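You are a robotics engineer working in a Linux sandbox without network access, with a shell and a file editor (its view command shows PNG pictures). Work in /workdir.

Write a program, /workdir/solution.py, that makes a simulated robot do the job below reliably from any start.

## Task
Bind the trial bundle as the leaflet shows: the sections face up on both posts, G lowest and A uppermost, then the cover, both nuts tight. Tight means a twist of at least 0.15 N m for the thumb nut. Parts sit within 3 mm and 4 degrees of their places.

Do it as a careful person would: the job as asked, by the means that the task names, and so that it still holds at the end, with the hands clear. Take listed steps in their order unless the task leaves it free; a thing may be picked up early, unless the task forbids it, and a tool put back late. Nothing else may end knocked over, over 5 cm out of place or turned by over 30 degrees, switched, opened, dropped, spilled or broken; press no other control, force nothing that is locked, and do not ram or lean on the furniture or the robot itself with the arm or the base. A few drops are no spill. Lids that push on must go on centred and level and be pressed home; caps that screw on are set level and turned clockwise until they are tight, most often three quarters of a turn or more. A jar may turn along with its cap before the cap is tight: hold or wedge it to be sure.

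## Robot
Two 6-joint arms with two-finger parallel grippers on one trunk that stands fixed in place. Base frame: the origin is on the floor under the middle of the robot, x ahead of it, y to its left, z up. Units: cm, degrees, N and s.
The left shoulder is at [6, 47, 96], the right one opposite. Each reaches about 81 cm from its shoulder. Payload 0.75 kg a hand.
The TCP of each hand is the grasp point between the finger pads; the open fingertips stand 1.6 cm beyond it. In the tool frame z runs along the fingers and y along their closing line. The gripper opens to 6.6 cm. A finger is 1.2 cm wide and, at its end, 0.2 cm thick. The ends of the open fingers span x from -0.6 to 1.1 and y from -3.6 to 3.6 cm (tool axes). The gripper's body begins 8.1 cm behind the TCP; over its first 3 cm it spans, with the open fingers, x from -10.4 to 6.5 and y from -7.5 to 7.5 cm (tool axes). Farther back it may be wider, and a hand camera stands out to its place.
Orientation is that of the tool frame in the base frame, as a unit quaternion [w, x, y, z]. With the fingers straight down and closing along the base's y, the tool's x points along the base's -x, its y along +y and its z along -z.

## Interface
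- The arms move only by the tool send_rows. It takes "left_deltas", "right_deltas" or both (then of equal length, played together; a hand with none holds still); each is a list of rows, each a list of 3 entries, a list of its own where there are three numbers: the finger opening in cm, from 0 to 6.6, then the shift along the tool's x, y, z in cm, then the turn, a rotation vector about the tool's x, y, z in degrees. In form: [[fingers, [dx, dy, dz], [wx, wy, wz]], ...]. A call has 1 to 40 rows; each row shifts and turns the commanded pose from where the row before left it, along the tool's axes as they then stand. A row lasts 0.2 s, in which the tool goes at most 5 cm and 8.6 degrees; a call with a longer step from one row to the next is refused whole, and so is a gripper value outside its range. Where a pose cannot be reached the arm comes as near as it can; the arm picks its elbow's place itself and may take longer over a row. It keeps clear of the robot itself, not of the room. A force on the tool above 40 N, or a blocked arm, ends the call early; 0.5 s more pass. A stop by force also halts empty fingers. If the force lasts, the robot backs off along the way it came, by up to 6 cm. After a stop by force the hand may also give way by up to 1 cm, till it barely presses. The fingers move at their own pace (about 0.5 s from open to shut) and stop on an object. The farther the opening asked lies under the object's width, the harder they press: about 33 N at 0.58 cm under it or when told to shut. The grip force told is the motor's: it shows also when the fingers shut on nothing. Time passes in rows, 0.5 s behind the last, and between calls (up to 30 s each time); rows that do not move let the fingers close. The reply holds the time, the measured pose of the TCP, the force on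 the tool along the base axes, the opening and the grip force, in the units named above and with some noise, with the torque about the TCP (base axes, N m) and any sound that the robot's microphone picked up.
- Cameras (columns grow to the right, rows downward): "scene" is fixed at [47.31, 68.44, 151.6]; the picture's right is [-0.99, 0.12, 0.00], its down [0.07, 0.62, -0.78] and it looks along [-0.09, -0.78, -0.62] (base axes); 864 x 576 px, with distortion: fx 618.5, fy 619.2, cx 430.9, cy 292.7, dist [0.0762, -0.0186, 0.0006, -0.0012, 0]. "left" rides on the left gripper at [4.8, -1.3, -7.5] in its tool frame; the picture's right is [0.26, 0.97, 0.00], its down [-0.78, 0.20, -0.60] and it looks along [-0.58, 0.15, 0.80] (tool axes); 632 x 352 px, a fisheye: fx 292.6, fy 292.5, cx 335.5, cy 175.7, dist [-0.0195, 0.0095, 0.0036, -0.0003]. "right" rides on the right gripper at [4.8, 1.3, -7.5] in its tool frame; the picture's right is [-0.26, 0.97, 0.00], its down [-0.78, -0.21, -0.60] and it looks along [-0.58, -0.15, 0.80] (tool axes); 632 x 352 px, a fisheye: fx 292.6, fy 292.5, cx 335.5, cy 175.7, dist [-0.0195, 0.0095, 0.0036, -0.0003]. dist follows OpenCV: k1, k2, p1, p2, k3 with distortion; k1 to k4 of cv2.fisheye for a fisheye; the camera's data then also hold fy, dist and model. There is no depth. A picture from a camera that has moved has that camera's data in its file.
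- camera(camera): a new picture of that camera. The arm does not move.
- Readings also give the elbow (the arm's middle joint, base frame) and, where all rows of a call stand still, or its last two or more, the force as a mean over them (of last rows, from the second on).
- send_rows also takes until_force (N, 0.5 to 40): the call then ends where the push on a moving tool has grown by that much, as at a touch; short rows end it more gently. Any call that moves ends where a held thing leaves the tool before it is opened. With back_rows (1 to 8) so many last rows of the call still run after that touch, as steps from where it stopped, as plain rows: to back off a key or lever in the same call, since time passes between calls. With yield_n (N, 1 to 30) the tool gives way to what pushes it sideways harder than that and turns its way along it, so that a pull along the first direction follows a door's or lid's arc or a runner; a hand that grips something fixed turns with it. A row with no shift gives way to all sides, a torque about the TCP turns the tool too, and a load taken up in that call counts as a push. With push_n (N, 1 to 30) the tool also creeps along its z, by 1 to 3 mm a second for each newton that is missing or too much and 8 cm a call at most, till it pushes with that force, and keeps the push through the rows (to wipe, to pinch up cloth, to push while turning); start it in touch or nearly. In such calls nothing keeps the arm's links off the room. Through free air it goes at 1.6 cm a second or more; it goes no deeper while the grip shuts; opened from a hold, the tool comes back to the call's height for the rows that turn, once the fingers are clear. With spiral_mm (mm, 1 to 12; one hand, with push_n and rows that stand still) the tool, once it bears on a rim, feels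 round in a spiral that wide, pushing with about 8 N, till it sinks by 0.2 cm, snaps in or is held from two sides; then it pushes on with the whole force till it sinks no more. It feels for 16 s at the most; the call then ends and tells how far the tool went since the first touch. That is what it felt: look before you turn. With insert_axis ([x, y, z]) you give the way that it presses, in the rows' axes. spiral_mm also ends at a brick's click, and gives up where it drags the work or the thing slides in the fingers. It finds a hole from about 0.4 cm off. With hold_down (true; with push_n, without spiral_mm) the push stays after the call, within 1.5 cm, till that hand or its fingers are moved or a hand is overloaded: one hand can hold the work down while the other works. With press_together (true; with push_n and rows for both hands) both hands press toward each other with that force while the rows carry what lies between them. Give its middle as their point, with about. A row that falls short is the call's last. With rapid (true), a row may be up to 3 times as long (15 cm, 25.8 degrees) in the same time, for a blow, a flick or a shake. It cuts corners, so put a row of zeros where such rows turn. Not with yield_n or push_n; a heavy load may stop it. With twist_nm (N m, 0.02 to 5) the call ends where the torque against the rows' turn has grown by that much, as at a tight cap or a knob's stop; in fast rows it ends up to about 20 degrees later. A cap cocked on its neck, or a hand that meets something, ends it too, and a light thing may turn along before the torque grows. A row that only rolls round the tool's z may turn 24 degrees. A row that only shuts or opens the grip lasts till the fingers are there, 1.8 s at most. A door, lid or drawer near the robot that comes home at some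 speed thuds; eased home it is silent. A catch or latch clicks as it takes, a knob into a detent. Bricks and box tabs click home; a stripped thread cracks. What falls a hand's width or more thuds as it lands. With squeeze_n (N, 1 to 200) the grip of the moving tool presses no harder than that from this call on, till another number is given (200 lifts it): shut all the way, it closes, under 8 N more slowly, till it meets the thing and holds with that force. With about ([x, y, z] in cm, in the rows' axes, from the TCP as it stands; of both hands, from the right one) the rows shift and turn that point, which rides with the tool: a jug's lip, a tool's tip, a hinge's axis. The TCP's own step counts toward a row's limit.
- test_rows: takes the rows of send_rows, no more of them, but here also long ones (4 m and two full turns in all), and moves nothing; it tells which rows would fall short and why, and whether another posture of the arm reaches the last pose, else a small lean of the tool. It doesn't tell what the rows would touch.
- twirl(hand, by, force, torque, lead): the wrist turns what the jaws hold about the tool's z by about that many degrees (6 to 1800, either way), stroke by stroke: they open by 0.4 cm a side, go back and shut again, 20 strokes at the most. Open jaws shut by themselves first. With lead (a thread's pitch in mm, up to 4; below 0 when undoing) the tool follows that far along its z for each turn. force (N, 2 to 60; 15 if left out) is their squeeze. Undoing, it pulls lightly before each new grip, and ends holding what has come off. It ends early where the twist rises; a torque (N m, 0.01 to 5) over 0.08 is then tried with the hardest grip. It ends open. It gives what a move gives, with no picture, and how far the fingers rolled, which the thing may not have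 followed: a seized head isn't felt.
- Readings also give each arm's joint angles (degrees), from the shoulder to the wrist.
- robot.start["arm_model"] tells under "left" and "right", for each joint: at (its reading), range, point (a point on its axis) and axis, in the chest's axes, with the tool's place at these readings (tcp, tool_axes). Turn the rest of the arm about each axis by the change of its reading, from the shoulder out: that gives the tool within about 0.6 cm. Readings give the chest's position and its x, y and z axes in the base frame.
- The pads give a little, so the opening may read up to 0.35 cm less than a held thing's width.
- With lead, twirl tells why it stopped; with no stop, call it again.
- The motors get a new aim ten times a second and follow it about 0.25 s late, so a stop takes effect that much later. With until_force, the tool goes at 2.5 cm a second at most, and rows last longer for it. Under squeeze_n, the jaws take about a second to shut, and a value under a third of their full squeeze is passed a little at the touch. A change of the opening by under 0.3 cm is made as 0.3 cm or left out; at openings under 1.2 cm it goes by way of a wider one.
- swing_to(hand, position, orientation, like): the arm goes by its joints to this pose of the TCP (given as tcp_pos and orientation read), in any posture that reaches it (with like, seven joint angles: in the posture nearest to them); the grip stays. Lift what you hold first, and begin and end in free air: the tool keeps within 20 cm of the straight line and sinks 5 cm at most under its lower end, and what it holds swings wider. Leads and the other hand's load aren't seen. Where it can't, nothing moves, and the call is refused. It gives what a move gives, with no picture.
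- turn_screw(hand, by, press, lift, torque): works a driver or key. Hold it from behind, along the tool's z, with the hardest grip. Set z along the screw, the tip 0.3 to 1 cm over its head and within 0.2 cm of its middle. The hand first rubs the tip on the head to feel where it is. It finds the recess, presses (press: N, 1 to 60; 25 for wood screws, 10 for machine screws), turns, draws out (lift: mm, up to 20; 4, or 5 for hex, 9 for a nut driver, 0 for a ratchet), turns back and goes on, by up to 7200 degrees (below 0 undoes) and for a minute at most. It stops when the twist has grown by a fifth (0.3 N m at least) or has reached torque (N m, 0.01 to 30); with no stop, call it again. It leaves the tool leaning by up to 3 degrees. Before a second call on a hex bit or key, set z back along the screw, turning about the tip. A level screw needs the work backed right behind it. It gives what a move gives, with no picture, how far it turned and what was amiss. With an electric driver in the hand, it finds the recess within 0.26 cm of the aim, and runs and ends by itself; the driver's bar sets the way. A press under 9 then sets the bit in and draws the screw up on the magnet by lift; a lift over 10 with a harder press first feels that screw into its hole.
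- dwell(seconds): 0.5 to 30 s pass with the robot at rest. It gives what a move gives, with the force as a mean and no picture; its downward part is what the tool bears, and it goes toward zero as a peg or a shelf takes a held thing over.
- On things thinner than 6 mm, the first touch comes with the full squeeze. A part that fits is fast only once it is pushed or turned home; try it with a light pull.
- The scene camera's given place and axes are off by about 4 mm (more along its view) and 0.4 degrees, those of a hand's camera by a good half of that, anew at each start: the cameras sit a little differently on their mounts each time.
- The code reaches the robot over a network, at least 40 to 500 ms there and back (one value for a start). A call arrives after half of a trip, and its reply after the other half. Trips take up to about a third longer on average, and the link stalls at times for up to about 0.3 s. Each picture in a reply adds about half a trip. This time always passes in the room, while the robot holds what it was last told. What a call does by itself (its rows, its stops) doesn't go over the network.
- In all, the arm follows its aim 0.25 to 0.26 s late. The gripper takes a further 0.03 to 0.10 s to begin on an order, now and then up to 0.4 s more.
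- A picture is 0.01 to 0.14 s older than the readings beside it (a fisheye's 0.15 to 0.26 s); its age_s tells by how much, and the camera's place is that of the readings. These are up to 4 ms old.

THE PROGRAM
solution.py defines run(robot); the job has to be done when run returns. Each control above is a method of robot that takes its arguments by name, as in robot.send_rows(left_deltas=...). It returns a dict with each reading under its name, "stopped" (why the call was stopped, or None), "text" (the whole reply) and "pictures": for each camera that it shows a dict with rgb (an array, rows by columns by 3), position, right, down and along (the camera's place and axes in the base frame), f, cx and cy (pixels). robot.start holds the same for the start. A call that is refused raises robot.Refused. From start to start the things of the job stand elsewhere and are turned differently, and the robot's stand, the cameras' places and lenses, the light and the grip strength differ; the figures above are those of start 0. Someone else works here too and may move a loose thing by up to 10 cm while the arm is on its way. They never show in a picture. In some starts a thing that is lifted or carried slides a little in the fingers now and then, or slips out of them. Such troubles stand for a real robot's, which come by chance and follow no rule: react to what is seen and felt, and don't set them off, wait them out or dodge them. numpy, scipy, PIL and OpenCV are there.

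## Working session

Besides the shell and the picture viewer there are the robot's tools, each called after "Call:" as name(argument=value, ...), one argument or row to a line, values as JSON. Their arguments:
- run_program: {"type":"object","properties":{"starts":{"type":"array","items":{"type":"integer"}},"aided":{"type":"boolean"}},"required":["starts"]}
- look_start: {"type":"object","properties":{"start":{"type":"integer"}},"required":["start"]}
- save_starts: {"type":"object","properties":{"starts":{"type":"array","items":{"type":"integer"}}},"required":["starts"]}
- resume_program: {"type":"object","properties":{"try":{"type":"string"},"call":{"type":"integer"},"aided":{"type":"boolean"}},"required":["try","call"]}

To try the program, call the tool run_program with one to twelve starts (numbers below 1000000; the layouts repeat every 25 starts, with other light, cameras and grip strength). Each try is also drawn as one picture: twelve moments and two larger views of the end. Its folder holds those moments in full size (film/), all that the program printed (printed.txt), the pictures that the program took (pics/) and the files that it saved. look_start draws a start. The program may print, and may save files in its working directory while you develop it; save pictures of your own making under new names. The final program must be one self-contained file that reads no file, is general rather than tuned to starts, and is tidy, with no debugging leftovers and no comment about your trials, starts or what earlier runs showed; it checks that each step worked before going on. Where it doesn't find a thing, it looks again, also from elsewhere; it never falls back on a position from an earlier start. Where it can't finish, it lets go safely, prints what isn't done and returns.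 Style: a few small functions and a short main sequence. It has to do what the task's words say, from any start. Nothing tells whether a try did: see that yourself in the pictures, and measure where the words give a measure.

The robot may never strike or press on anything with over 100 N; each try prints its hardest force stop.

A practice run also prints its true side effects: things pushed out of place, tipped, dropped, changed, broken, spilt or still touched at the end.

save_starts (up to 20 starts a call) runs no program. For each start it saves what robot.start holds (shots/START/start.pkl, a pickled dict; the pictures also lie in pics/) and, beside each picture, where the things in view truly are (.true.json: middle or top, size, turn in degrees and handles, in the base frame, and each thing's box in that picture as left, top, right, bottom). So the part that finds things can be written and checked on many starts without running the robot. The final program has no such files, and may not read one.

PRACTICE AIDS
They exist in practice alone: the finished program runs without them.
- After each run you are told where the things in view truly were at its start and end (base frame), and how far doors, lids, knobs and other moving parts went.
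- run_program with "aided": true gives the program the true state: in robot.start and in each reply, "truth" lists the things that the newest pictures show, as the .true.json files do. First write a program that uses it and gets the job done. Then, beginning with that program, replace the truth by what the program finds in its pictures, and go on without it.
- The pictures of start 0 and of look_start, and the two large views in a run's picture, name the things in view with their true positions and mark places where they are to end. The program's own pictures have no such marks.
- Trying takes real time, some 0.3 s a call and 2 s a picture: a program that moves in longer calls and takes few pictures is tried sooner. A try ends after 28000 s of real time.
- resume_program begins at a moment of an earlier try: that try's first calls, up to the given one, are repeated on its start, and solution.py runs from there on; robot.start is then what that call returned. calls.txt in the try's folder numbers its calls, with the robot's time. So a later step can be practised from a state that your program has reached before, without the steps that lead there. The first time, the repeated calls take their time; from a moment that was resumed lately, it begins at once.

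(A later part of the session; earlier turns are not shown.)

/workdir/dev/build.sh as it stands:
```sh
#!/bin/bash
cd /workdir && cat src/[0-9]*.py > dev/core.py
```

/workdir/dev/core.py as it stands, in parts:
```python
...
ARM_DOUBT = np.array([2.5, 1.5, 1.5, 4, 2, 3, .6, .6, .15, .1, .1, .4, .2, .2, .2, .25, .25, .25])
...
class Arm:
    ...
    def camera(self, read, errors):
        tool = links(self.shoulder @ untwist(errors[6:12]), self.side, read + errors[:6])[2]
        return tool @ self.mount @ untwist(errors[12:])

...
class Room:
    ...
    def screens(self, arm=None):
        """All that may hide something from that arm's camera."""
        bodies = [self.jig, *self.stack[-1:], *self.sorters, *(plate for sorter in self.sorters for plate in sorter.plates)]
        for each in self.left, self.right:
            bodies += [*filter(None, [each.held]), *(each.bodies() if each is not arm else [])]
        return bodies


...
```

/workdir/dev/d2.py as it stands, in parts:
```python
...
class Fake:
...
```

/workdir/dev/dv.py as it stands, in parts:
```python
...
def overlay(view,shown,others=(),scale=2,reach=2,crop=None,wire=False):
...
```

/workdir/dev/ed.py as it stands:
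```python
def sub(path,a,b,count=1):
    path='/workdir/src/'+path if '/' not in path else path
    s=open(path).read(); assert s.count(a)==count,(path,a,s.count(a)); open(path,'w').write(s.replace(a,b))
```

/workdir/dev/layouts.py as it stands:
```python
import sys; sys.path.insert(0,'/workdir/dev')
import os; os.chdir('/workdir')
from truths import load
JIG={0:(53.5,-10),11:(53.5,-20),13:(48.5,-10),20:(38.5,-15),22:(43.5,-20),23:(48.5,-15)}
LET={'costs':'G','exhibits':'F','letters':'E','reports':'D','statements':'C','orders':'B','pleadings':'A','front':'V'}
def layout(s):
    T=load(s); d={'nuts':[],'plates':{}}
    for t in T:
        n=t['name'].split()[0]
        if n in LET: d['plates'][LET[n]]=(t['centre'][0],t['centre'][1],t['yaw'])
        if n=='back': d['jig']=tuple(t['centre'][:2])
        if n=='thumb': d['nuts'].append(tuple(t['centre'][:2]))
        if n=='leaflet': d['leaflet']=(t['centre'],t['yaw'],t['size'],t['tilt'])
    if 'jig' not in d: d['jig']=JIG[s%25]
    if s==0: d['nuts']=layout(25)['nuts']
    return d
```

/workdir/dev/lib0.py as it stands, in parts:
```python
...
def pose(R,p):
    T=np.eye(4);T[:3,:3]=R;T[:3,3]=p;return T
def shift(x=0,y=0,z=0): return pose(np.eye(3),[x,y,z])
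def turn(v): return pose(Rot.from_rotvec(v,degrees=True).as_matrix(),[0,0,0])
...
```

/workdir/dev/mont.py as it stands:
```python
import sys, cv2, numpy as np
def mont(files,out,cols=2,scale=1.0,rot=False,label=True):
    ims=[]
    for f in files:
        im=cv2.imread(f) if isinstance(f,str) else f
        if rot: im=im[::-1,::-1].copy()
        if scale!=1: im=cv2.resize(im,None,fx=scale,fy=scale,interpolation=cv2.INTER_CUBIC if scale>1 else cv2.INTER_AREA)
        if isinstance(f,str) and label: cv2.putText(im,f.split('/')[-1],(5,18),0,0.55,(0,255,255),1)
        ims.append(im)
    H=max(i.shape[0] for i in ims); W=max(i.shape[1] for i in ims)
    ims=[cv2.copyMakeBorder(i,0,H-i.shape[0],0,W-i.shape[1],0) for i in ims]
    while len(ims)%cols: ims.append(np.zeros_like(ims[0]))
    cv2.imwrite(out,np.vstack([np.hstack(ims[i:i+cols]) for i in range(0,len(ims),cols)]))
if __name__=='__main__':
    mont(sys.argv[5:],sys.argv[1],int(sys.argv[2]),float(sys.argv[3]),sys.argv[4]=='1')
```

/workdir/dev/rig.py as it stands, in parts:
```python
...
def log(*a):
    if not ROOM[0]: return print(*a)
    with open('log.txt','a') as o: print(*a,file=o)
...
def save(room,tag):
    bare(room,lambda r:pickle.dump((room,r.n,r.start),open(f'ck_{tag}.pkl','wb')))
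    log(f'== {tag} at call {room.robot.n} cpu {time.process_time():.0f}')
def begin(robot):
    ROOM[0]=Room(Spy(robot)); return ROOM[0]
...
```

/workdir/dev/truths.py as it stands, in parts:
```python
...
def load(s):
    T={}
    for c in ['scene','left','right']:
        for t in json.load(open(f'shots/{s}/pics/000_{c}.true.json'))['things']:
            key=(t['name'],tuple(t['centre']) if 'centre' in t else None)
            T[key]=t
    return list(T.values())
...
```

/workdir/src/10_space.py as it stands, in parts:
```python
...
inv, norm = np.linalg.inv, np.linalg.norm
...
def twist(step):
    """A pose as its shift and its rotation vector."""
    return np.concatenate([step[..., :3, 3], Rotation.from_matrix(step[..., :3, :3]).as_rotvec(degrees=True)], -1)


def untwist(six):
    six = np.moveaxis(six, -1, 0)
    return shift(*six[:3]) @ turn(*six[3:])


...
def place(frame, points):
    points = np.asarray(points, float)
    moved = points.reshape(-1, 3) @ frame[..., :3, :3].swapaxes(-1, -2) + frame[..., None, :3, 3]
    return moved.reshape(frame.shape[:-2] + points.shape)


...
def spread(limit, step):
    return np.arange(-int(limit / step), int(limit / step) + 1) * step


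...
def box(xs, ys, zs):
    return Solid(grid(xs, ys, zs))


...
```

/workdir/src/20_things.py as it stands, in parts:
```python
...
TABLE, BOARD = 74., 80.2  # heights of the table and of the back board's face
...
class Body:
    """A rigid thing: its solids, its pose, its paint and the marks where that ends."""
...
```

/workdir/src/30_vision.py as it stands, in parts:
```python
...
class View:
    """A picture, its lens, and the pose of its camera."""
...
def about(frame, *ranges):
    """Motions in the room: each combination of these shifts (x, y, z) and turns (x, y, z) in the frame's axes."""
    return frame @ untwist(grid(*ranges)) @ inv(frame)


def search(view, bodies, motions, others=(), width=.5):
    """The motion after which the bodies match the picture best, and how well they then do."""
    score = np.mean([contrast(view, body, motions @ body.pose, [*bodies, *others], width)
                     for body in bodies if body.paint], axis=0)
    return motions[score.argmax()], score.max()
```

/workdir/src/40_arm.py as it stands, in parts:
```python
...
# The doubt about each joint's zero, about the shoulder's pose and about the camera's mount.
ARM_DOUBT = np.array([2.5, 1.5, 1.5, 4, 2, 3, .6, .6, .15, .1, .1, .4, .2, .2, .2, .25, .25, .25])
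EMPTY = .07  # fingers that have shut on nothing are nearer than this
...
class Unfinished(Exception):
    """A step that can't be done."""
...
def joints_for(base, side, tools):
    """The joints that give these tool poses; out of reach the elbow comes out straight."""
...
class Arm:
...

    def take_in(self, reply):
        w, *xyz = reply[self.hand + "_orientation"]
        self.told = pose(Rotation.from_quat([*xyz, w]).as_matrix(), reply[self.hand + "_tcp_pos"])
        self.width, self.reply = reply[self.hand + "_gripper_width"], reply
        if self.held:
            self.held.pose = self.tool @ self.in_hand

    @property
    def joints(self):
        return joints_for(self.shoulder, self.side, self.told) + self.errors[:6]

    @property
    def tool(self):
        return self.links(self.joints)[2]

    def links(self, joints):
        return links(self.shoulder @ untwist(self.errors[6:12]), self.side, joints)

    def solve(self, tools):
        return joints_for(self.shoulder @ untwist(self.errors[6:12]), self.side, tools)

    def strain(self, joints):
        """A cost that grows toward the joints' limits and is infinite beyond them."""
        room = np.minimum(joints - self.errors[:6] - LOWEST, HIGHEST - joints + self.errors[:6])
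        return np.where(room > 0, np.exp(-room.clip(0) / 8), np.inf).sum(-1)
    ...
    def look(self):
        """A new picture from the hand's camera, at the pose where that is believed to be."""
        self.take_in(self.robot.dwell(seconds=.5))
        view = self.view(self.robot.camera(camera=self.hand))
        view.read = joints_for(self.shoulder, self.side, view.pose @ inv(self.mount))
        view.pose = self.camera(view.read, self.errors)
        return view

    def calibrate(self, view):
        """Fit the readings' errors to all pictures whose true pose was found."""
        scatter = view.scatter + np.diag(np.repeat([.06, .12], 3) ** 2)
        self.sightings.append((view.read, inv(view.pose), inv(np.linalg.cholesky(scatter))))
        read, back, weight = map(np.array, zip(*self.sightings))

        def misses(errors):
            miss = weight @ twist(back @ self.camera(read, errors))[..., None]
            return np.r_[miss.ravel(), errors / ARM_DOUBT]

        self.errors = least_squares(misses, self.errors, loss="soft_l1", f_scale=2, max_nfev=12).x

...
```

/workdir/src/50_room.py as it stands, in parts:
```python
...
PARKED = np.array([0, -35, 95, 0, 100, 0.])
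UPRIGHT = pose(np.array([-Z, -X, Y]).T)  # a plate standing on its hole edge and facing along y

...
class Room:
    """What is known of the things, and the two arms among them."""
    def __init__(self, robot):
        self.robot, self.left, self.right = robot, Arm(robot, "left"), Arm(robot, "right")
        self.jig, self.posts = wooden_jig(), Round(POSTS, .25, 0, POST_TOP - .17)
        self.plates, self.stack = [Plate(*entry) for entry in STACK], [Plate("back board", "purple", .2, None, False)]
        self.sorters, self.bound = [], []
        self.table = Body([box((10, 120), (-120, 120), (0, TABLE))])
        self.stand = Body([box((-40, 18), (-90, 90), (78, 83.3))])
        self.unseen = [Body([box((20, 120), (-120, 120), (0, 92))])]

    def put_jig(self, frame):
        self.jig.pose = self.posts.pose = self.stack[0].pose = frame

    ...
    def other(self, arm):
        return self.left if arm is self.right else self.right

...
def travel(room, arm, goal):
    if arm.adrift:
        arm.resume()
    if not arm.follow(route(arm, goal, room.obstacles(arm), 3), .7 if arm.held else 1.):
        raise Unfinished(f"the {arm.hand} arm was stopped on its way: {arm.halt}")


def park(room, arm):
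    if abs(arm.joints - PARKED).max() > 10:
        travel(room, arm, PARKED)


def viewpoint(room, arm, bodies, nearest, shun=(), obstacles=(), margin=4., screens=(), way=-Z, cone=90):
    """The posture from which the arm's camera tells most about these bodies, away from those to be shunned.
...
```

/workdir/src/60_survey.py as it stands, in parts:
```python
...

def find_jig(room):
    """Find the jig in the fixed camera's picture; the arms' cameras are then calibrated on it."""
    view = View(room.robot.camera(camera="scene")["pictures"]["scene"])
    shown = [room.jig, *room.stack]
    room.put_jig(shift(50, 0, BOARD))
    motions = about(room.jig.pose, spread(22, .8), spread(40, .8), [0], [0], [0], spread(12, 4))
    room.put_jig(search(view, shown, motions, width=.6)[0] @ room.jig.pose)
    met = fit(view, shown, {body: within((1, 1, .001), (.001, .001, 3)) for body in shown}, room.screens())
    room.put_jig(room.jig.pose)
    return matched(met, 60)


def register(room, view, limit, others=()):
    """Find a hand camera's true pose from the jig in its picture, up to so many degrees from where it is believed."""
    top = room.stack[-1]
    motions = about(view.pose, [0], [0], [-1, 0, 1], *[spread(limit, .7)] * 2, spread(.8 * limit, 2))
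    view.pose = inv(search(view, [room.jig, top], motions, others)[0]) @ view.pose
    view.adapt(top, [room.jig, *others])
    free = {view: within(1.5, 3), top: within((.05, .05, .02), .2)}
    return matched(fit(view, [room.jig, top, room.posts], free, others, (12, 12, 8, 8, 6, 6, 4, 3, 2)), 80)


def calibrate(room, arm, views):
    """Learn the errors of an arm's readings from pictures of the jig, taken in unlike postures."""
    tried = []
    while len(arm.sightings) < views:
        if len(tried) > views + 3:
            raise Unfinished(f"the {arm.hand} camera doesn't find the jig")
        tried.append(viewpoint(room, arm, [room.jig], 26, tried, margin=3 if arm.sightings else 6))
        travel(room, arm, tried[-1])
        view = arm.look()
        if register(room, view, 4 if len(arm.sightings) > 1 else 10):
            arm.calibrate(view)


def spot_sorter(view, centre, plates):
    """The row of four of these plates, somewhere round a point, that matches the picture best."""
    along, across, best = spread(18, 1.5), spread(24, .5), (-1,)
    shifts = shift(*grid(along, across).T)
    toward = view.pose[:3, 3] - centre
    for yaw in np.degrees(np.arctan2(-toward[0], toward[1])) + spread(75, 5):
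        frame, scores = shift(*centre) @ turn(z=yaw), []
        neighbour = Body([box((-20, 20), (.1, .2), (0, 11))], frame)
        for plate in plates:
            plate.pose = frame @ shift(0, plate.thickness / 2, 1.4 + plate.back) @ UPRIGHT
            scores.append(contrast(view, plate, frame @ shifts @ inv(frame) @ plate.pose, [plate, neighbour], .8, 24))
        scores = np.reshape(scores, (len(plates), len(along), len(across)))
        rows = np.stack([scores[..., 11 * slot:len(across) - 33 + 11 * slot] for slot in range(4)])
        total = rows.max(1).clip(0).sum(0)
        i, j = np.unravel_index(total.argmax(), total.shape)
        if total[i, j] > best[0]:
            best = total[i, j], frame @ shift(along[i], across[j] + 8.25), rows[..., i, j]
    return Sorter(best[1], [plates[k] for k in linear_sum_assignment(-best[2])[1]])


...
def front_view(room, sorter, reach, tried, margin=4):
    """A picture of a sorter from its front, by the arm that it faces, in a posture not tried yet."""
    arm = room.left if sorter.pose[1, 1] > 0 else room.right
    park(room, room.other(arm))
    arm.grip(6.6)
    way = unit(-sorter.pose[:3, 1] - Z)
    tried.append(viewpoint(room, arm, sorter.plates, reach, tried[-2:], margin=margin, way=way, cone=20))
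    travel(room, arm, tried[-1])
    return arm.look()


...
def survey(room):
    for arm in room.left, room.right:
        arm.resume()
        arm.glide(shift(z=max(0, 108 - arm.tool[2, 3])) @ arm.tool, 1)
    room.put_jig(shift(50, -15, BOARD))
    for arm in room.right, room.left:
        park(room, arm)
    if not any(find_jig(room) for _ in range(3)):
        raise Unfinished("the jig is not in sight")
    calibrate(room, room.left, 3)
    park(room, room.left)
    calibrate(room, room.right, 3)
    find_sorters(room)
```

```bash
cd /workdir/dev && cat > j2.py <<'EOF'
import os; os.environ['OMP_NUM_THREADS']=os.environ['OPENBLAS_NUM_THREADS']='1'
from t3 import *
def fitarm(arm,S,doubt):
    read, back, weight = map(np.array, zip(*S))
    def misses(errors):
        miss = weight @ twist(back @ arm.camera(read, errors))[..., None]
        return np.r_[miss.ravel(), errors / doubt]
    return least_squares(misses, np.zeros(18), loss="soft_l1", f_scale=2, max_nfev=30).x
def joint(room,n,prior):
    arms=room.left,room.right; D=[list(map(np.array, zip(*a.sightings[:n]))) for a in arms]; J=room.jig.pose
    def misses(p):
        m=J@shift(*p[:2])@turn(z=p[2])@inv(J); out=[p[:3]/prior]
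        for a,(read,back,weight),e in zip(arms,D,p[3:].reshape(2,18)):
            d=ARM_DOUBT.copy(); d[6:8]=.15; d[11]=.1
            out+=[(weight @ twist(back @ inv(m) @ a.camera(read, e))[..., None]).ravel(), e/d]
        return np.concatenate(out)
    p=least_squares(misses,np.zeros(39),loss="soft_l1", f_scale=2, max_nfev=30).x
    return J@shift(*p[:2])@turn(z=p[2])
LOOSE=ARM_DOUBT.copy(); LOOSE[[6,7,11]]=4
R=[]
for d in sorted(glob.glob('/workdir/runs/04[01]_start*')):
    s=int(d.split('start')[-1]); f=[x for x in (d+'/ck_B.pkl',d+'/ck_E.pkl') if os.path.exists(x)]
    if not f: continue
    room=pickle.load(open(f[0],'rb'))[0]; t=np.array(layout(s%25)['jig'])+[6.2,0]; out=[]; sh=[]
    for arm in room.left,room.right:
        for doubt in ARM_DOUBT,LOOSE:
            e=fitarm(arm,arm.sightings[:3],doubt)
            if arm is room.left:
                read,back,_=map(np.array,zip(*arm.sightings[3:])); m=twist(back@arm.camera(read,e)); out.append([norm(m[:,:3],axis=1).mean(),norm(m[:,3:],axis=1).mean()])
        sh.append((arm.shoulder@untwist(e[6:12]))[:3,3])
    tr=[a.shoulder[:3,3] for a in(room.left,room.right)]; v=sh[0]-sh[1]
    motion=shift(*np.mean(tr,0)[:2])@turn(z=np.degrees(np.arctan2(v[0],v[1])))@shift(*-np.mean(sh,0)[:2])
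    E=[np.r_[J[:2,3]-t,twist(J)[5]] for J in(room.jig.pose,motion@room.jig.pose,joint(room,3,np.array([5,5,5.])))]
    print(s,*E,round(norm(v)-norm(tr[0]-tr[1]),2),np.ravel(out)); R.append(np.r_[np.ravel(E),np.ravel(out)])
print(np.sqrt(np.mean(np.square(R),0)))
P=np.array([Fake(s).start['pictures']['scene']['position'] for s in sorted(map(int,os.listdir('/workdir/shots')))]); print(np.percentile(P,[0,5,25,50,75,95,100],axis=0).T.round()); print(P[np.argsort(P[:,2])[:12]].round().tolist())
EOF
python3 j2.py
```

```text
12 [0.68 0.18 0.26] [-0.58  0.18 -0.53] [-0.07  0.15 -0.11] 1.01 [0.19 0.28 0.18 0.27]
15 [0.44 0.63 0.38] [-0.78 -0.53 -0.36] [-0.76 -0.54 -0.37] 0.07 [0.29 0.27 0.3  0.28]
16 [-0.46  1.31  0.06] [0.1  0.4  0.15] [0.16 0.39 0.2 ] 0.14 [0.23 0.35 0.21 0.34]
19 [-0.34 -0.05  0.06] [-0.18 -0.43 -0.38] [-0.08 -0.43 -0.33] 0.36 [0.31 0.41 0.28 0.38]
20 [-0.04 -0.48 -0.37] [-0.11 -0.46 -0.2 ] [ 0.18 -0.48  0.03] 0.58 [0.31 0.35 0.31 0.35]
21 [ 0.16  0.41 -0.13] [-0.16  0.4   0.35] [-0.08  0.38  0.43] 0.18 [0.23 0.31 0.22 0.32]
22 [-0.15 -0.02  0.32] [-0.42  0.44  0.26] [-0.42  0.44  0.25] -0.02 [0.19 0.22 0.19 0.21]
24 [-0.08 -0.69 -0.07] [-0.08 -0.29  0.02] [ 0.29 -0.31  0.29] 0.88 [0.19 0.26 0.2  0.26]
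25 [-0.06  0.59  0.12] [-0.18  0.42  0.1 ] [-0.08  0.36 -0.01] 0.6 [0.24 0.23 0.25 0.25]
30 [0.74 0.55 0.18] [-0.52  0.08  0.15] [-0.36  0.02  0.23] 0.57 [0.31 0.46 0.27 0.36]
38 [-0.65 -0.17  0.22] [-0.31  0.03  0.71] [-0.17  0.02  0.74] 0.34 [0.19 0.35 0.2  0.38]
42 [-0.65  0.14  0.03] [-0.44  0.28  0.21] [-0.4   0.28  0.24] 0.09 [0.22 0.32 0.22 0.32]
40 [0.24 0.35 0.04] [-0.84 -0.51 -0.33] [-0.84 -0.51 -0.33] 0.01 [0.29 0.39 0.32 0.5 ]
49 [ 0.87 -0.32 -0.02] [-0.   -0.2   0.16] [ 0.01 -0.19  0.15] 0.13 [0.32 0.51 0.33 0.52]
50 [ 0.6  -1.02 -0.  ] [-0.03  0.38  0.26] [0.05 0.4  0.23] 0.41 [0.13 0.29 0.12 0.25]
51 [ 0.18 -0.12  0.23] [ 0.2  -0.24  0.06] [ 0.23 -0.25  0.07] 0.1 [0.38 0.48 0.37 0.46]
52 [-0.21 -0.25 -0.02] [-0.2  -0.37 -0.  ] [-0.17 -0.39 -0.02] 0.13 [0.33 0.39 0.33 0.39]
53 [-0.21  0.86  0.3 ] [-0.11  0.76  0.79] [0.09 0.76 0.95] 0.53 [0.24 0.44 0.26 0.5 ]
54 [ 0.52  0.28 -0.09] [-0.04 -0.36  0.05] [-0.05 -0.36  0.04] -0.05 [0.31 0.37 0.29 0.35]
56 [-0.05 -0.19 -0.05] [ 0.22 -0.25  0.06] [ 0.12 -0.21  0.04] -0.41 [0.37 0.5  0.37 0.51]
57 [ 0.35 -0.7  -0.19] [1.15 1.06 1.04] [1.16 1.05 1.04] 0.01 [0.22 0.3  0.21 0.34]
58 [-0.44 -0.31 -0.41] [-0.01 -0.18  0.23] [ 0.01 -0.18  0.23] 0.13 [0.21 0.25 0.21 0.31]
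59 [0.39 0.38 0.47] [0.02 0.17 0.19] [0.11 0.13 0.16] 0.27 [0.37 0.6  0.38 0.61]
60 [0.83 0.6  0.42] [-0.26 -0.   -0.13] [-0.17 -0.02 -0.08] 0.23 [0.24 0.35 0.23 0.35]
[0.46 0.54 0.23 0.41 0.42 0.38 0.38 0.41 0.38 0.27 0.37 0.27 0.38]
[[ -34.  -12.    4.   11.   17.   26.   47.]
 [-103.  -91.  -41.  -25.  -13.   25.   68.]
 [ 115.  153.  178.  183.  193.  216.  228.]]
[[13.0, -95.0, 115.0], [-13.0, 43.0, 129.0], [-33.0, -61.0, 150.0], [2.0, -92.0, 151.0], [47.0, 68.0, 152.0], [16.0, -71.0, 154.0], [26.0, -81.0, 155.0], [-2.0, 34.0, 155.0], [30.0, -91.0, 157.0], [-3.0, 42.0, 157.0], [27.0, -84.0, 157.0], [3.0, -88.0, 162.0]]
```

```bash
cd /workdir/dev && python3 - <<'EOF'
from ed import sub
s=open('/workdir/src/60_survey.py').read()
a=s.index('def find_jig(room):'); b=s.index('def register(')
s=s[:a]+s[b:]
s=s.replace('''def calibrate(room, arm, views):''','''def find_jig(room):
    """Find roughly where the jig is: with the fixed camera, or else with the hands' cameras from several places."""
    middle, tried = room.jig.pose, []
    motions = about(middle, spread(22, .8), spread(40, .8), [0], [0], [0], spread(12, 4))
    for arm in None, *[room.right, room.left] * 3:
        if arm:
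            park(room, room.other(arm))
            tried.append(viewpoint(room, arm, [room.jig], 34, tried, margin=6, cone=30))
            travel(room, arm, tried[-1])
        view = arm.look() if arm else View(room.robot.camera(camera="scene")["pictures"]["scene"])
        room.put_jig(search(view, [room.jig, *room.stack], motions, width=.6)[0] @ middle)
        if register(room, view, 1.5):
            return
        room.put_jig(middle)
    raise Unfinished("the jig is not in sight")


def calibrate(room, arm, views=3):''')
s=s.replace('''    tried = []
    while len(arm.sightings) < views:''','''    park(room, room.other(arm))
    tried = []
    while len(arm.sightings) < views:''')
s=s.replace('''def spot_sorter(view''','''def anchor(room):
    """Correct the jig's place, so that the shoulders come out where they are on the robot."""
    arms = room.left, room.right
    left, right = (arm.base[:2, 3] for arm in arms)
    middle = np.mean([arm.shoulder[:2, 3] for arm in arms], axis=0)
    motion = shift(*middle) @ turn(z=np.degrees(np.arctan2(*left - right))) @ shift(*-(left + right) / 2)
    room.put_jig(motion @ room.jig.pose)
    print("anchor", twist(motion), twist(room.jig.pose))
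    for arm in arms:
        arm.sightings = [(read, back @ inv(motion), weight) for read, back, weight in arm.sightings]
        arm.errors[6:12] = twist(inv(arm.shoulder) @ motion @ arm.base)
        arm.fit_errors()


def spot_sorter(view''')
s=s.replace('''    room.put_jig(shift(50, -15, BOARD))
    for arm in room.right, room.left:
        park(room, arm)
    if not any(find_jig(room) for _ in range(3)):
        raise Unfinished("the jig is not in sight")
    calibrate(room, room.left, 3)
    park(room, room.left)
    calibrate(room, room.right, 3)
''','''    for arm in room.right, room.left:
        park(room, arm)
    find_jig(room)
    for arm in room.left, room.right:
        calibrate(room, arm)
    anchor(room)
''')
s=s.replace("Find a hand camera's true pose","Find a camera's true pose")
open('/workdir/src/60_survey.py','w').write(s)
sub('50_room.py','''        self.unseen = [Body([box((20, 120), (-120, 120), (0, 92))])]
''','''        self.unseen = [Body([box((20, 120), (-120, 120), (0, 92))])]
        self.put_jig(WORK_AREA)
''')
sub('50_room.py','''UPRIGHT = ''','''WORK_AREA = shift(50, -15, BOARD)  # the middle of the part of the table that is searched
UPRIGHT = ''')
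sub('40_arm.py','3, .6, .6, .15,','3, 3, 3, .15,')
sub('40_arm.py','''    def links(self, joints):
        return links(self.shoulder @ untwist(self.errors[6:12]), self.side, joints)

    def solve(self, tools):
        return joints_for(self.shoulder @ untwist(self.errors[6:12]), self.side, tools)
''','''    @property
    def base(self):
        return self.shoulder @ untwist(self.errors[6:12])

    def links(self, joints):
        return links(self.base, self.side, joints)

    def solve(self, tools):
        return joints_for(self.base, self.side, tools)
''')
sub('40_arm.py','''        """Fit the readings' errors to all pictures whose true pose was found."""
        scatter = view.scatter + np.diag(np.repeat([.06, .12], 3) ** 2)
        self.sightings.append((view.read, inv(view.pose), inv(np.linalg.cholesky(scatter))))
''','''        """Learn from one more picture whose true pose was found."""
        scatter = view.scatter + np.diag(np.repeat([.06, .12], 3) ** 2)
        self.sightings.append((view.read, inv(view.pose), inv(np.linalg.cholesky(scatter))))
        self.fit_errors()

    def fit_errors(self):
''')
EOF
./build.sh 2>/dev/null || (cd .. && dev/build.sh); cat > j1.py <<'EOF'
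import os; os.environ['OMP_NUM_THREADS']=os.environ['OPENBLAS_NUM_THREADS']='1'
from t3 import *
M=[]; _m=core.matched; core.matched=lambda met,*a:(M.append(met),_m(met,*a))[1]
def no(*a): raise Unfinished()
core.park=no
for s in sorted(map(int,os.listdir('/workdir/shots'))):
    r=Fake(s); r.camera=lambda camera:r.start; room=Room(r); L=layout(s%25); t=np.array(L['jig'])+[6.2,0]; ok=False
    with suppress(Unfinished): core.find_jig(room); ok=True
    e=room.jig.pose[:2,3]-t; yaw=twist(room.jig.pose)[5]; f,n=M[-1].sum(0)
    if not ok or norm(e)>1.7 or f<.62*n or abs(yaw)>1: print(s,ok,np.round(r.start['pictures']['scene']['position']),e,round(yaw,1),M[-1].ravel(),round(f/max(n,1),2))
EOF
python3 j1.py
```

```text
0 True [ 47.  68. 152.] [0.7 0.6] 0.0 [199 359  91 164 108 134] 0.61
7 False [ 11. -24. 178.] [ 0.3 10. ] 0.0 [184 412  89 182   3 134] 0.38
8 True [ 11.   7. 201.] [0.1 0.8] 0.0 [236 435 104 182  59 134] 0.53
9 True [ 23. -30. 182.] [-1.7  0.2] 0.0 [394 415 179 182 125 134] 0.95
12 False [ 10. -14. 181.] [5.3 0. ] 0.0 [204 412  90 182   0 134] 0.4
14 True [ 18. -13. 180.] [0.3 0.2] 4.0 [209 413  88 182  80 134] 0.52
15 True [ 13. -18. 180.] [0.3 0.8] 0.0 [196 413  92 182 108 134] 0.54
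16 True [ -5. -39. 212.] [-0.5  1.8] 0.0 [244 435 106 182 101 134] 0.6
17 False [  8. -21. 177.] [0.3 5. ] 0.0 [154 412  79 182  60 134] 0.4
18 True [-34. -90. 171.] [-0.7  0. ] 0.0 [170 362  73 108 115 134] 0.59
21 True [  6. -31. 215.] [0.3 0.2] 0.0 [212 435  91 182 119 134] 0.56
24 True [ 16.  -8. 177.] [ 0.3 -0.6] 0.0 [234 435 100 182  67 134] 0.53
28 True [ -4. -13. 208.] [0.9 0.8] 0.0 [218 413  92 182  68 134] 0.52
115 False [ 13. -95. 115.] [0.3 0. ] 0.0 [138 357  55 103  87 134] 0.47
206 False [ 16. -25. 185.] [-4.7 10. ] 0.0 [197 412  92 182  29 134] 0.44
208 True [  3. -41. 213.] [-0.7  1.6] 0.0 [317 435 142 182 123 134] 0.77
213 True [ -3. -24. 217.] [ 0.9 -0.2] 0.0 [218 435 103 182 109 134] 0.57
214 False [ 20. -12. 180.] [0.3 5. ] 0.0 [172 415  70 182 107 134] 0.48
216 True [ -7. -32. 212.] [-0.5  1. ] 0.0 [239 435 102 182 114 134] 0.61
217 True [  4. -16. 213.] [ 1.1 -0.6] 0.0 [196 413  98 183 125 134] 0.57
220 False [-21. -77. 193.] [5.3 0. ] 0.0 [135 361  70 164  81 134] 0.43
222 True [ 19. -20. 183.] [-0.5  0.2] 0.0 [196 412  94 182 114 134] 0.55
229 False [ -8.  -7. 210.] [0.3 5. ] 0.0 [241 435 112 182   0 134] 0.47
232 True [ 10. -44. 176.] [0.3 0.4] 0.0 [224 435  97 180  57 134] 0.5
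234 True [ 13.  -1. 178.] [-0.1  0.2] 4.0 [273 435 131 182  97 134] 0.67
238 True [-11.   5. 216.] [0.1 0.6] 0.0 [258 434 118 182  20 134] 0.53
239 True [ 26. -81. 155.] [-0.5  1. ] 4.0 [330 413 134 160 102 134] 0.8
240 True [ 10.  14. 201.] [0.3 0.8] 0.0 [230 435 104 181  57 134] 0.52
241 True [ 18. -19. 185.] [ 0.3 -0.6] 0.0 [187 412  85 182 123 134] 0.54
244 False [  8. -17. 178.] [-9.7  5. ] 0.0 [205 411  86 182  72 134] 0.5
245 False [ 11.  -8. 184.] [5.3 0. ] 0.0 [209 413  93 182  57 134] 0.49
246 False [ 10. -27. 180.] [0.3 5. ] 0.0 [194 413 103 182  15 134] 0.43
247 True [ 10. -11. 205.] [-0.5 -0.6] 0.0 [211 415  97 182  81 134] 0.53
249 False [  7. -19. 175.] [0.3 5. ] 0.0 [157 412  76 182  62 134] 0.41
315 False [ 17. -20. 181.] [0.3 0. ] 0.0 [187 413  86 182  67 134] 0.47
415 True [ -0. -42. 209.] [ 0.3 -0.8] 0.0 [236 434  95 182 108 134] 0.59
440 False [  6. -17. 178.] [0.3 0. ] 0.0 [138 412  67 182 123 134] 0.45
465 True [  5. -13. 177.] [-0.5  0. ] 0.0 [174 412  81 182 117 134] 0.51
490 True [ 18. -20. 181.] [-0.5  0.8] 0.0 [187 413  93 182 121 134] 0.55
```

```bash
cd /workdir/dev && cat > j3.py <<'EOF'
import os; os.environ['OMP_NUM_THREADS']=os.environ['OPENBLAS_NUM_THREADS']='1'
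from t3 import *
ims=[]
for s in 15,217,440:
    r=Fake(s); room=Room(r); view=View(r.start['pictures']['scene']); middle=room.jig.pose
    motions = about(middle, spread(22, .8), spread(40, .8), [0], [0], [0], spread(12, 4))
    room.put_jig(search(view, [room.jig, *room.stack], motions, width=.6)[0] @ middle); p=view.pose
    register(room,view,1.5); print(twist(inv(p)@view.pose))
    ims.append(overlay(view,[room.jig,*room.stack,room.posts],crop=(place(room.jig.pose,[-6,0,0]),200)))
mont(ims,'/workdir/view/j3.png',3)
EOF
python3 j3.py
```

```text
[-0.32 -0.55  0.23 -0.31  0.04  0.42]
[-0.06 -0.29  0.52 -0.09 -0.11  0.15]
[ 0.05 -0.5  -0.4  -0.18 -0.11 -0.04]
```

View /workdir/view/j3.png

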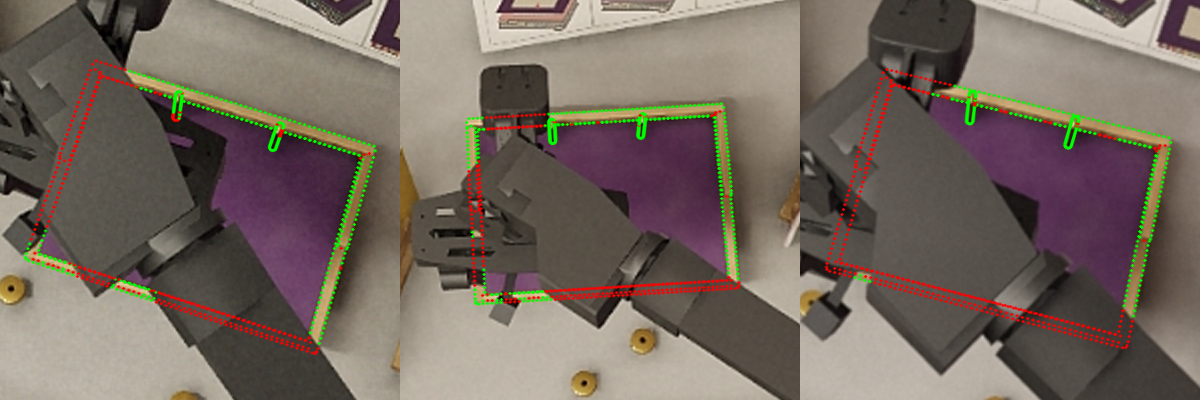

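```bash
cd /workdir/dev && python3 - <<'EOF'
from ed import sub
sub('60_survey.py','register(room, view, 1.5)','register(room, view, 1.5, room.screens(arm))')
EOF
cd .. && dev/build.sh && python3 dev/j1.py && cat > solution.py <<'EOF'
import sys; sys.path.insert(0,'/workdir/dev')
import os; os.environ['OMP_NUM_THREADS']=os.environ['OPENBLAS_NUM_THREADS']='1'
from rig import *
def run(robot):
    room=begin(robot)
    _r=core.register
    def reg(room,view,limit,others=()):
        ok=_r(room,view,limit,others)
        if limit==1.5: print('find',room.robot.n,bool(view.fingers),ok,twist(room.jig.pose)[[0,1,5]])
        elif not ok: print('register failed',room.robot.n)
        return ok and bool(view.fingers)
    core.register=reg
    try:
        survey(room); save(room,'survey'); print('DONE',twist(room.jig.pose)[[0,1,5]],room.left.errors[:8],room.right.errors[:8],[s.pose[:2,3] for s in room.sorters])
    except Exception as e:
        log(traceback.format_exc()); print('FAIL',room.robot.n,repr(e),'<'.join(f.name for f in traceback.extract_tb(e.__traceback__)[::-1][:6]))
EOF
```

```text
9 True [ 23. -30. 182.] [-1.7  0.2] 0.0 [394 415 179 182 125 134] 0.95
14 True [ 18. -13. 180.] [0.3 0.2] 4.0 [156 172  70  79  56  67] 0.89
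16 True [ -5. -39. 212.] [-0.5  1.8] 0.0 [198 231  81  91  62  67] 0.88
115 False [ 13. -95. 115.] [0.3 0. ] 0.0 [138 357  55 103  87 134] 0.47
208 True [  3. -41. 213.] [-0.7  1.6] 0.0 [270 313 122 133 125 134] 0.89
214 True [ 20. -12. 180.] [0.3 0.2] 4.0 [132 154  51  73  59  67] 0.82
234 True [ 13.  -1. 178.] [-0.1  0.2] 4.0 [215 224  93  94  70  70] 0.97
239 True [ 26. -81. 155.] [-0.5  1. ] 4.0 [330 413 134 160 102 134] 0.8
244 True [  8. -17. 178.] [-0.1  0.2] 4.0 [144 150  68  72  64  67] 0.96
```

Call:
run_program(
  starts=[115,200,212,205,213,220],
  aided=true,
)

```text
start 115: the program ran to its end; ended at 91 s after 38 calls; force stops 0; side effects: none; picture: runs/047_start115/film.png
truly, at the start (base frame, cm): costs section middle [47.6, 12.5, 83.5], turned -152.0 degrees; exhibits section middle [44.9, -35.5, 83.5], turned -5.0 degrees; letters section middle [42.4, 22.2, 83.5], turned -152.0 degrees; reports section middle [44.0, -46.4, 83.5], turned -5.0 degrees; statements section middle [50.2, 7.6, 83.5], turned -152.0 degrees; orders section middle [44.4, -40.9, 83.5], turned -5.0 degrees; pleadings section middle [45.0, 17.3, 83.5], turned -152.0 degrees; front cover middle [43.5, -51.9, 83.1], turned -5.0 degrees; thumb nut middle [29.0, -18.4, 74.6], turned -76.0 degrees; thumb nut middle [33.4, -2.5, 74.6], turned -19.0 degrees; back board middle [43.5, -15.0, 82.7], turned -90.0 degrees; paper sorter middle [46.3, 14.9, 76.5], turned -62.0 degrees; paper sorter middle [44.2, -43.7, 76.5], turned -95.0 degrees; leaflet middle [72.6, -14.3, 87.3], turned -94.0 degrees
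truly, at the end (base frame, cm): costs section middle [47.6, 12.5, 83.5], turned -152.0 degrees; exhibits section middle [44.9, -35.5, 83.5], turned -5.0 degrees; letters section middle [42.4, 22.2, 83.5], turned -152.0 degrees; reports section middle [44.0, -46.4, 83.5], turned -5.0 degrees; statements section middle [50.2, 7.6, 83.5], turned -152.0 degrees; orders section middle [44.4, -40.9, 83.5], turned -5.0 degrees; pleadings section middle [45.0, 17.3, 83.5], turned -152.0 degrees; front cover middle [43.5, -51.9, 83.1], turned -5.0 degrees; thumb nut middle [29.0, -18.4, 74.6], turned -76.0 degrees; thumb nut middle [33.4, -2.5, 74.6], turned -19.0 degrees; back board middle [43.5, -15.0, 82.7], turned -90.0 degrees; paper sorter middle [44.2, -43.7, 76.5], turned -95.0 degrees
find 7 False False [ 49.2 -15.    0. ]
find 10 True True [ 53.2 -15.8  -4. ]
DONE [ 49.19 -15.73  -0.76] [ 0.63 -0.67  0.35  1.04  0.08  0.41  0.45  0.01] [ 0.41  0.06  0.31 -3.95  2.65  0.81 -0.03  0.22] [array([46.25, 14.07]), array([ 43.28, -44.77])]

start 200: the program ran to its end; ended at 95 s after 41 calls; force stops 0; side effects: none; picture: runs/047_start200/film.png
truly, at the start (base frame, cm): costs section middle [42.5, 14.3, 83.5], turned -165.0 degrees; exhibits section middle [57.6, -33.9, 83.5], turned -24.0 degrees; letters section middle [39.7, 24.9, 83.5], turned -165.0 degrees; reports section middle [53.1, -43.9, 83.5], turned -24.0 degrees; statements section middle [43.9, 8.9, 83.5], turned -165.0 degrees; orders section middle [55.4, -38.9, 83.5], turned -24.0 degrees; pleadings section middle [41.1, 19.6, 83.5], turned -165.0 degrees; front cover middle [50.9, -49.0, 83.1], turned -24.0 degrees; thumb nut middle [58.0, -25.0, 74.6], turned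 -169.0 degrees; thumb nut middle [38.1, -22.7, 74.6], turned 101.0 degrees; paper sorter middle [41.8, 16.9, 76.5], turned -75.0 degrees; back board middle [53.5, -10.0, 82.7], turned -90.0 degrees
truly, at the end (base frame, cm): costs section middle [42.5, 14.3, 83.5], turned -165.0 degrees; exhibits section middle [57.6, -33.9, 83.5], turned -24.0 degrees; letters section middle [39.7, 24.9, 83.5], turned -165.0 degrees; reports section middle [53.1, -43.9, 83.5], turned -24.0 degrees; statements section middle [43.9, 8.9, 83.5], turned -165.0 degrees; orders section middle [55.4, -38.9, 83.5], turned -24.0 degrees; pleadings section middle [41.1, 19.6, 83.5], turned -165.0 degrees; front cover middle [50.9, -49.0, 83.1], turned -24.0 degrees; thumb nut middle [38.1, -22.7, 74.6], turned 101.0 degrees; back board middle [53.5, -10.0, 82.7], turned -90.0 degrees; paper sorter middle [54.3, -41.4, 76.5], turned -114.0 degrees; paper sorter middle [41.8, 16.9, 76.5], turned -75.0 degrees
find 7 False True [58.8 -8.6  0. ]
find 10 True False [58.  -8.6  8. ]
find 14 True True [58.8 -9.4  4. ]
DONE [59.53 -9.41  0.39] [ 0.16 -0.3   0.83 -1.34 -0.2  -0.89 -0.22  0.11] [-0.98 -0.21  0.18  5.23 -0.44  4.1   0.09 -0.34] [array([41.29, 17.42]), array([ 54.26, -41.21])]

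start 212: the program ran to its end; ended at 97 s after 37 calls; force stops 0; side effects: none; picture: runs/047_start212/film.png
truly, at the start (base frame, cm): costs section middle [43.0, 12.0, 83.5], turned -180.0 degrees; exhibits section middle [35.1, -39.5, 83.5], turned 25.0 degrees; letters section middle [43.0, 23.0, 83.5], turned -180.0 degrees; reports section middle [39.7, -49.5, 83.5], turned 25.0 degrees; statements section middle [43.1, 6.5, 83.5], turned -180.0 degrees; orders section middle [37.4, -44.5, 83.5], turned 25.0 degrees; pleadings section middle [43.0, 17.5, 83.5], turned -180.0 degrees; front cover middle [42.0, -54.5, 83.1], turned 25.0 degrees; thumb nut middle [26.7, -26.8, 74.6], turned 46.0 degrees; thumb nut middle [18.3, -4.2, 74.6], turned -104.0 degrees; paper sorter middle [43.0, 14.8, 76.5], turned -90.0 degrees; back board middle [38.5, -15.0, 82.7], turned -90.0 degrees
truly, at the end (base frame, cm): costs section middle [43.0, 12.0, 83.5], turned -180.0 degrees; exhibits section middle [35.1, -39.5, 83.5], turned 25.0 degrees; letters section middle [43.0, 23.0, 83.5], turned -180.0 degrees; reports section middle [39.7, -49.5, 83.5], turned 25.0 degrees; statements section middle [43.1, 6.5, 83.5], turned -180.0 degrees; orders section middle [37.4, -44.5, 83.5], turned 25.0 degrees; pleadings section middle [43.0, 17.5, 83.5], turned -180.0 degrees; front cover middle [42.0, -54.5, 83.1], turned 25.0 degrees; thumb nut middle [26.7, -26.8, 74.6], turned 46.0 degrees; back board middle [38.5, -15.0, 82.7], turned -90.0 degrees; paper sorter middle [38.6, -47.0, 76.5], turned -65.0 degrees
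find 7 False True [ 45.2 -15.    0. ]
find 10 True True [ 42.8 -16.6   4. ]
DONE [ 44.24 -14.86  -0.23] [ 0.35 -0.43  0.74  0.19 -0.93  0.86 -0.1   0.29] [-0.88 -0.52  0.36  5.04  0.48 -0.86  0.12 -0.45] [array([42.11, 14.94]), array([ 37.92, -47.01])]

start 205: the program ran to its end; ended at 131 s after 51 calls; force stops 0; side effects: none; picture: runs/047_start205/film.png
truly, at the start (base frame, cm): costs section middle [43.3, 4.8, 83.5], turned -157.0 degrees; exhibits section middle [35.0, -49.9, 83.5], turned 34.0 degrees; letters section middle [39.0, 14.9, 83.5], turned -157.0 degrees; reports section middle [41.1, -59.1, 83.5], turned 34.0 degrees; statements section middle [45.4, -0.3, 83.5], turned -157.0 degrees; orders section middle [38.0, -54.5, 83.5], turned 34.0 degrees; pleadings section middle [41.2, 9.8, 83.5], turned -157.0 degrees; front cover middle [44.1, -63.7, 83.1], turned 34.0 degrees; thumb nut middle [32.2, -13.3, 74.6], turned 69.0 degrees; thumb nut middle [37.5, -38.7, 74.6], turned 156.0 degrees; paper sorter middle [42.2, 7.3, 76.5], turned -67.0 degrees; back board middle [48.5, -25.0, 82.7], turned -90.0 degrees
truly, at the end (base frame, cm): costs section middle [43.3, 4.8, 83.5], turned -157.0 degrees; exhibits section middle [35.0, -49.9, 83.5], turned 34.0 degrees; letters section middle [39.0, 14.9, 83.5], turned -157.0 degrees; reports section middle [41.1, -59.1, 83.5], turned 34.0 degrees; statements section middle [45.4, -0.3, 83.5], turned -157.0 degrees; orders section middle [38.0, -54.5, 83.5], turned 34.0 degrees; pleadings section middle [41.2, 9.8, 83.5], turned -157.0 degrees; front cover middle [44.1, -63.7, 83.1], turned 34.0 degrees; thumb nut middle [32.2, -13.3, 74.6], turned 69.0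 degrees; thumb nut middle [37.5, -38.7, 74.6], turned 156.0 degrees; back board middle [48.5, -25.0, 82.7], turned -90.0 degrees; paper sorter middle [42.2, 7.3, 76.5], turned -67.0 degrees; leaflet middle [73.2, -27.9, 87.3], turned -74.0 degrees
find 7 False True [ 54.8 -25.4   0. ]
find 10 True True [ 54.8 -25.4   0. ]
DONE [ 54.07 -24.88   0.18] [-0.71  0.06 -0.51  2.67  2.66 -2.48  0.02  0.42] [ 0.04 -0.06  0.45  1.68  0.59 -0.04  0.01 -0.43] [array([41.  ,  7.34]), array([ 38.79, -56.89])]

start 213: the program ran to its end; ended at 98 s after 41 calls; force stops 0; side effects: none; picture: runs/047_start213/film.png
truly, at the start (base frame, cm): costs section middle [39.6, 18.2, 83.5], turned 154.0 degrees; exhibits section middle [52.2, -34.0, 83.5], turned 6.0 degrees; letters section middle [44.4, 28.1, 83.5], turned 154.0 degrees; reports section middle [53.3, -45.0, 83.5], turned 6.0 degrees; statements section middle [37.2, 13.2, 83.5], turned 154.0 degrees; orders section middle [52.8, -39.5, 83.5], turned 6.0 degrees; pleadings section middle [42.0, 23.1, 83.5], turned 154.0 degrees; front cover middle [53.9, -50.4, 83.1], turned 6.0 degrees; thumb nut middle [33.4, -7.8, 74.6], turned -97.0 degrees; thumb nut middle [36.0, -22.8, 74.6], turned -71.0 degrees; back board middle [48.5, -10.0, 82.7], turned -90.0 degrees; paper sorter middle [40.8, 20.6, 76.5], turned -116.0 degrees; leaflet middle [69.3, -2.7, 87.3], turned -93.0 degrees
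truly, at the end (base frame, cm): costs section middle [39.6, 18.2, 83.5], turned 154.0 degrees; exhibits section middle [52.2, -34.0, 83.5], turned 6.0 degrees; letters section middle [44.4, 28.1, 83.5], turned 154.0 degrees; reports section middle [53.3, -45.0, 83.5], turned 6.0 degrees; statements section middle [37.2, 13.2, 83.5], turned 154.0 degrees; orders section middle [52.8, -39.5, 83.5], turned 6.0 degrees; pleadings section middle [42.0, 23.1, 83.5], turned 154.0 degrees; front cover middle [53.9, -50.4, 83.1], turned 6.0 degrees; thumb nut middle [33.4, -7.8, 74.6], turned -97.0 degrees; thumb nut middle [36.0, -22.8, 74.6], turned -71.0 degrees; back board middle [48.5, -10.0, 82.7], turned -90.0 degrees; paper sorter middle [53.1, -42.2, 76.5], turned -84.0 degrees; leaflet middle [69.3, -2.7, 87.3], turned -93.0 degrees
find 7 False True [ 55.6 -10.2   0. ]
find 10 True True [55.6 -9.4  0. ]
DONE [54.54 -9.78  0.62] [-0.03 -0.25 -0.16  0.41  1.    6.46  0.06  0.1 ] [ 1.11  0.1   0.04 -2.3  -0.41 -0.3  -0.01 -0.04] [array([40.48, 20.82]), array([ 52.94, -42.16])]

start 220: the program ran to its end; ended at 108 s after 41 calls; force stops 0; side effects: none; picture: runs/047_start220/film.png
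truly, at the start (base frame, cm): costs section middle [37.3, 13.5, 83.5], turned -176.0 degrees; exhibits section middle [42.6, -38.9, 83.5], turned 21.0 degrees; letters section middle [36.6, 24.4, 83.5], turned -176.0 degrees; reports section middle [46.5, -49.2, 83.5], turned 21.0 degrees; statements section middle [37.6, 8.0, 83.5], turned -176.0 degrees; orders section middle [44.5, -44.1, 83.5], turned 21.0 degrees; pleadings section middle [36.9, 18.9, 83.5], turned -176.0 degrees; front cover middle [48.4, -54.4, 83.1], turned 21.0 degrees; thumb nut middle [23.7, -11.1, 74.6], turned 84.0 degrees; thumb nut middle [37.7, -31.5, 74.6], turned -2.0 degrees; back board middle [38.5, -15.0, 82.7], turned -90.0 degrees; paper sorter middle [37.1, 16.2, 76.5], turned -86.0 degrees; leaflet middle [68.7, -12.7, 87.3], turned -89.0 degrees
truly, at the end (base frame, cm): costs section middle [37.3, 13.5, 83.5], turned -176.0 degrees; exhibits section middle [42.6, -38.9, 83.5], turned 21.0 degrees; letters section middle [36.6, 24.4, 83.5], turned -176.0 degrees; reports section middle [46.5, -49.2, 83.5], turned 21.0 degrees; statements section middle [37.6, 8.0, 83.5], turned -176.0 degrees; orders section middle [44.5, -44.1, 83.5], turned 21.0 degrees; pleadings section middle [36.9, 18.9, 83.5], turned -176.0 degrees; front cover middle [48.4, -54.4, 83.1], turned 21.0 degrees; thumb nut middle [23.7, -11.1, 74.6], turned 84.0 degrees; thumb nut middle [37.7, -31.5, 74.6], turned -2.0 degrees; back board middle [38.5, -15.0, 82.7], turned -90.0 degrees; paper sorter middle [45.5, -46.7, 76.5], turned -69.0 degrees
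find 7 False True [ 45.2 -16.6   0. ]
find 10 True True [ 45.2 -15.    0. ]
DONE [ 44.48 -15.26  -0.26] [-0.36 -0.16 -0.37  3.2  -0.55  2.23  0.    0.18] [-0.04  0.02  0.26 -0.14  0.54  1.08  0.04 -0.22] [array([37.03, 16.14]), array([ 44.93, -47.15])]
```

```bash
cd /workdir; ls runs/047_start205 | grep fit_sorter; python3 dev/mont.py view/a.png 2 0.7 0 $(ls runs/047_start205/fit0*_fit_sorter.jpg)
```

```text
fit033_fit_sorter.jpg
fit037_fit_sorter.jpg
fit040_fit_sorter.jpg
fit044_fit_sorter.jpg
fit048_fit_sorter.jpg
fit051_fit_sorter.jpg
```

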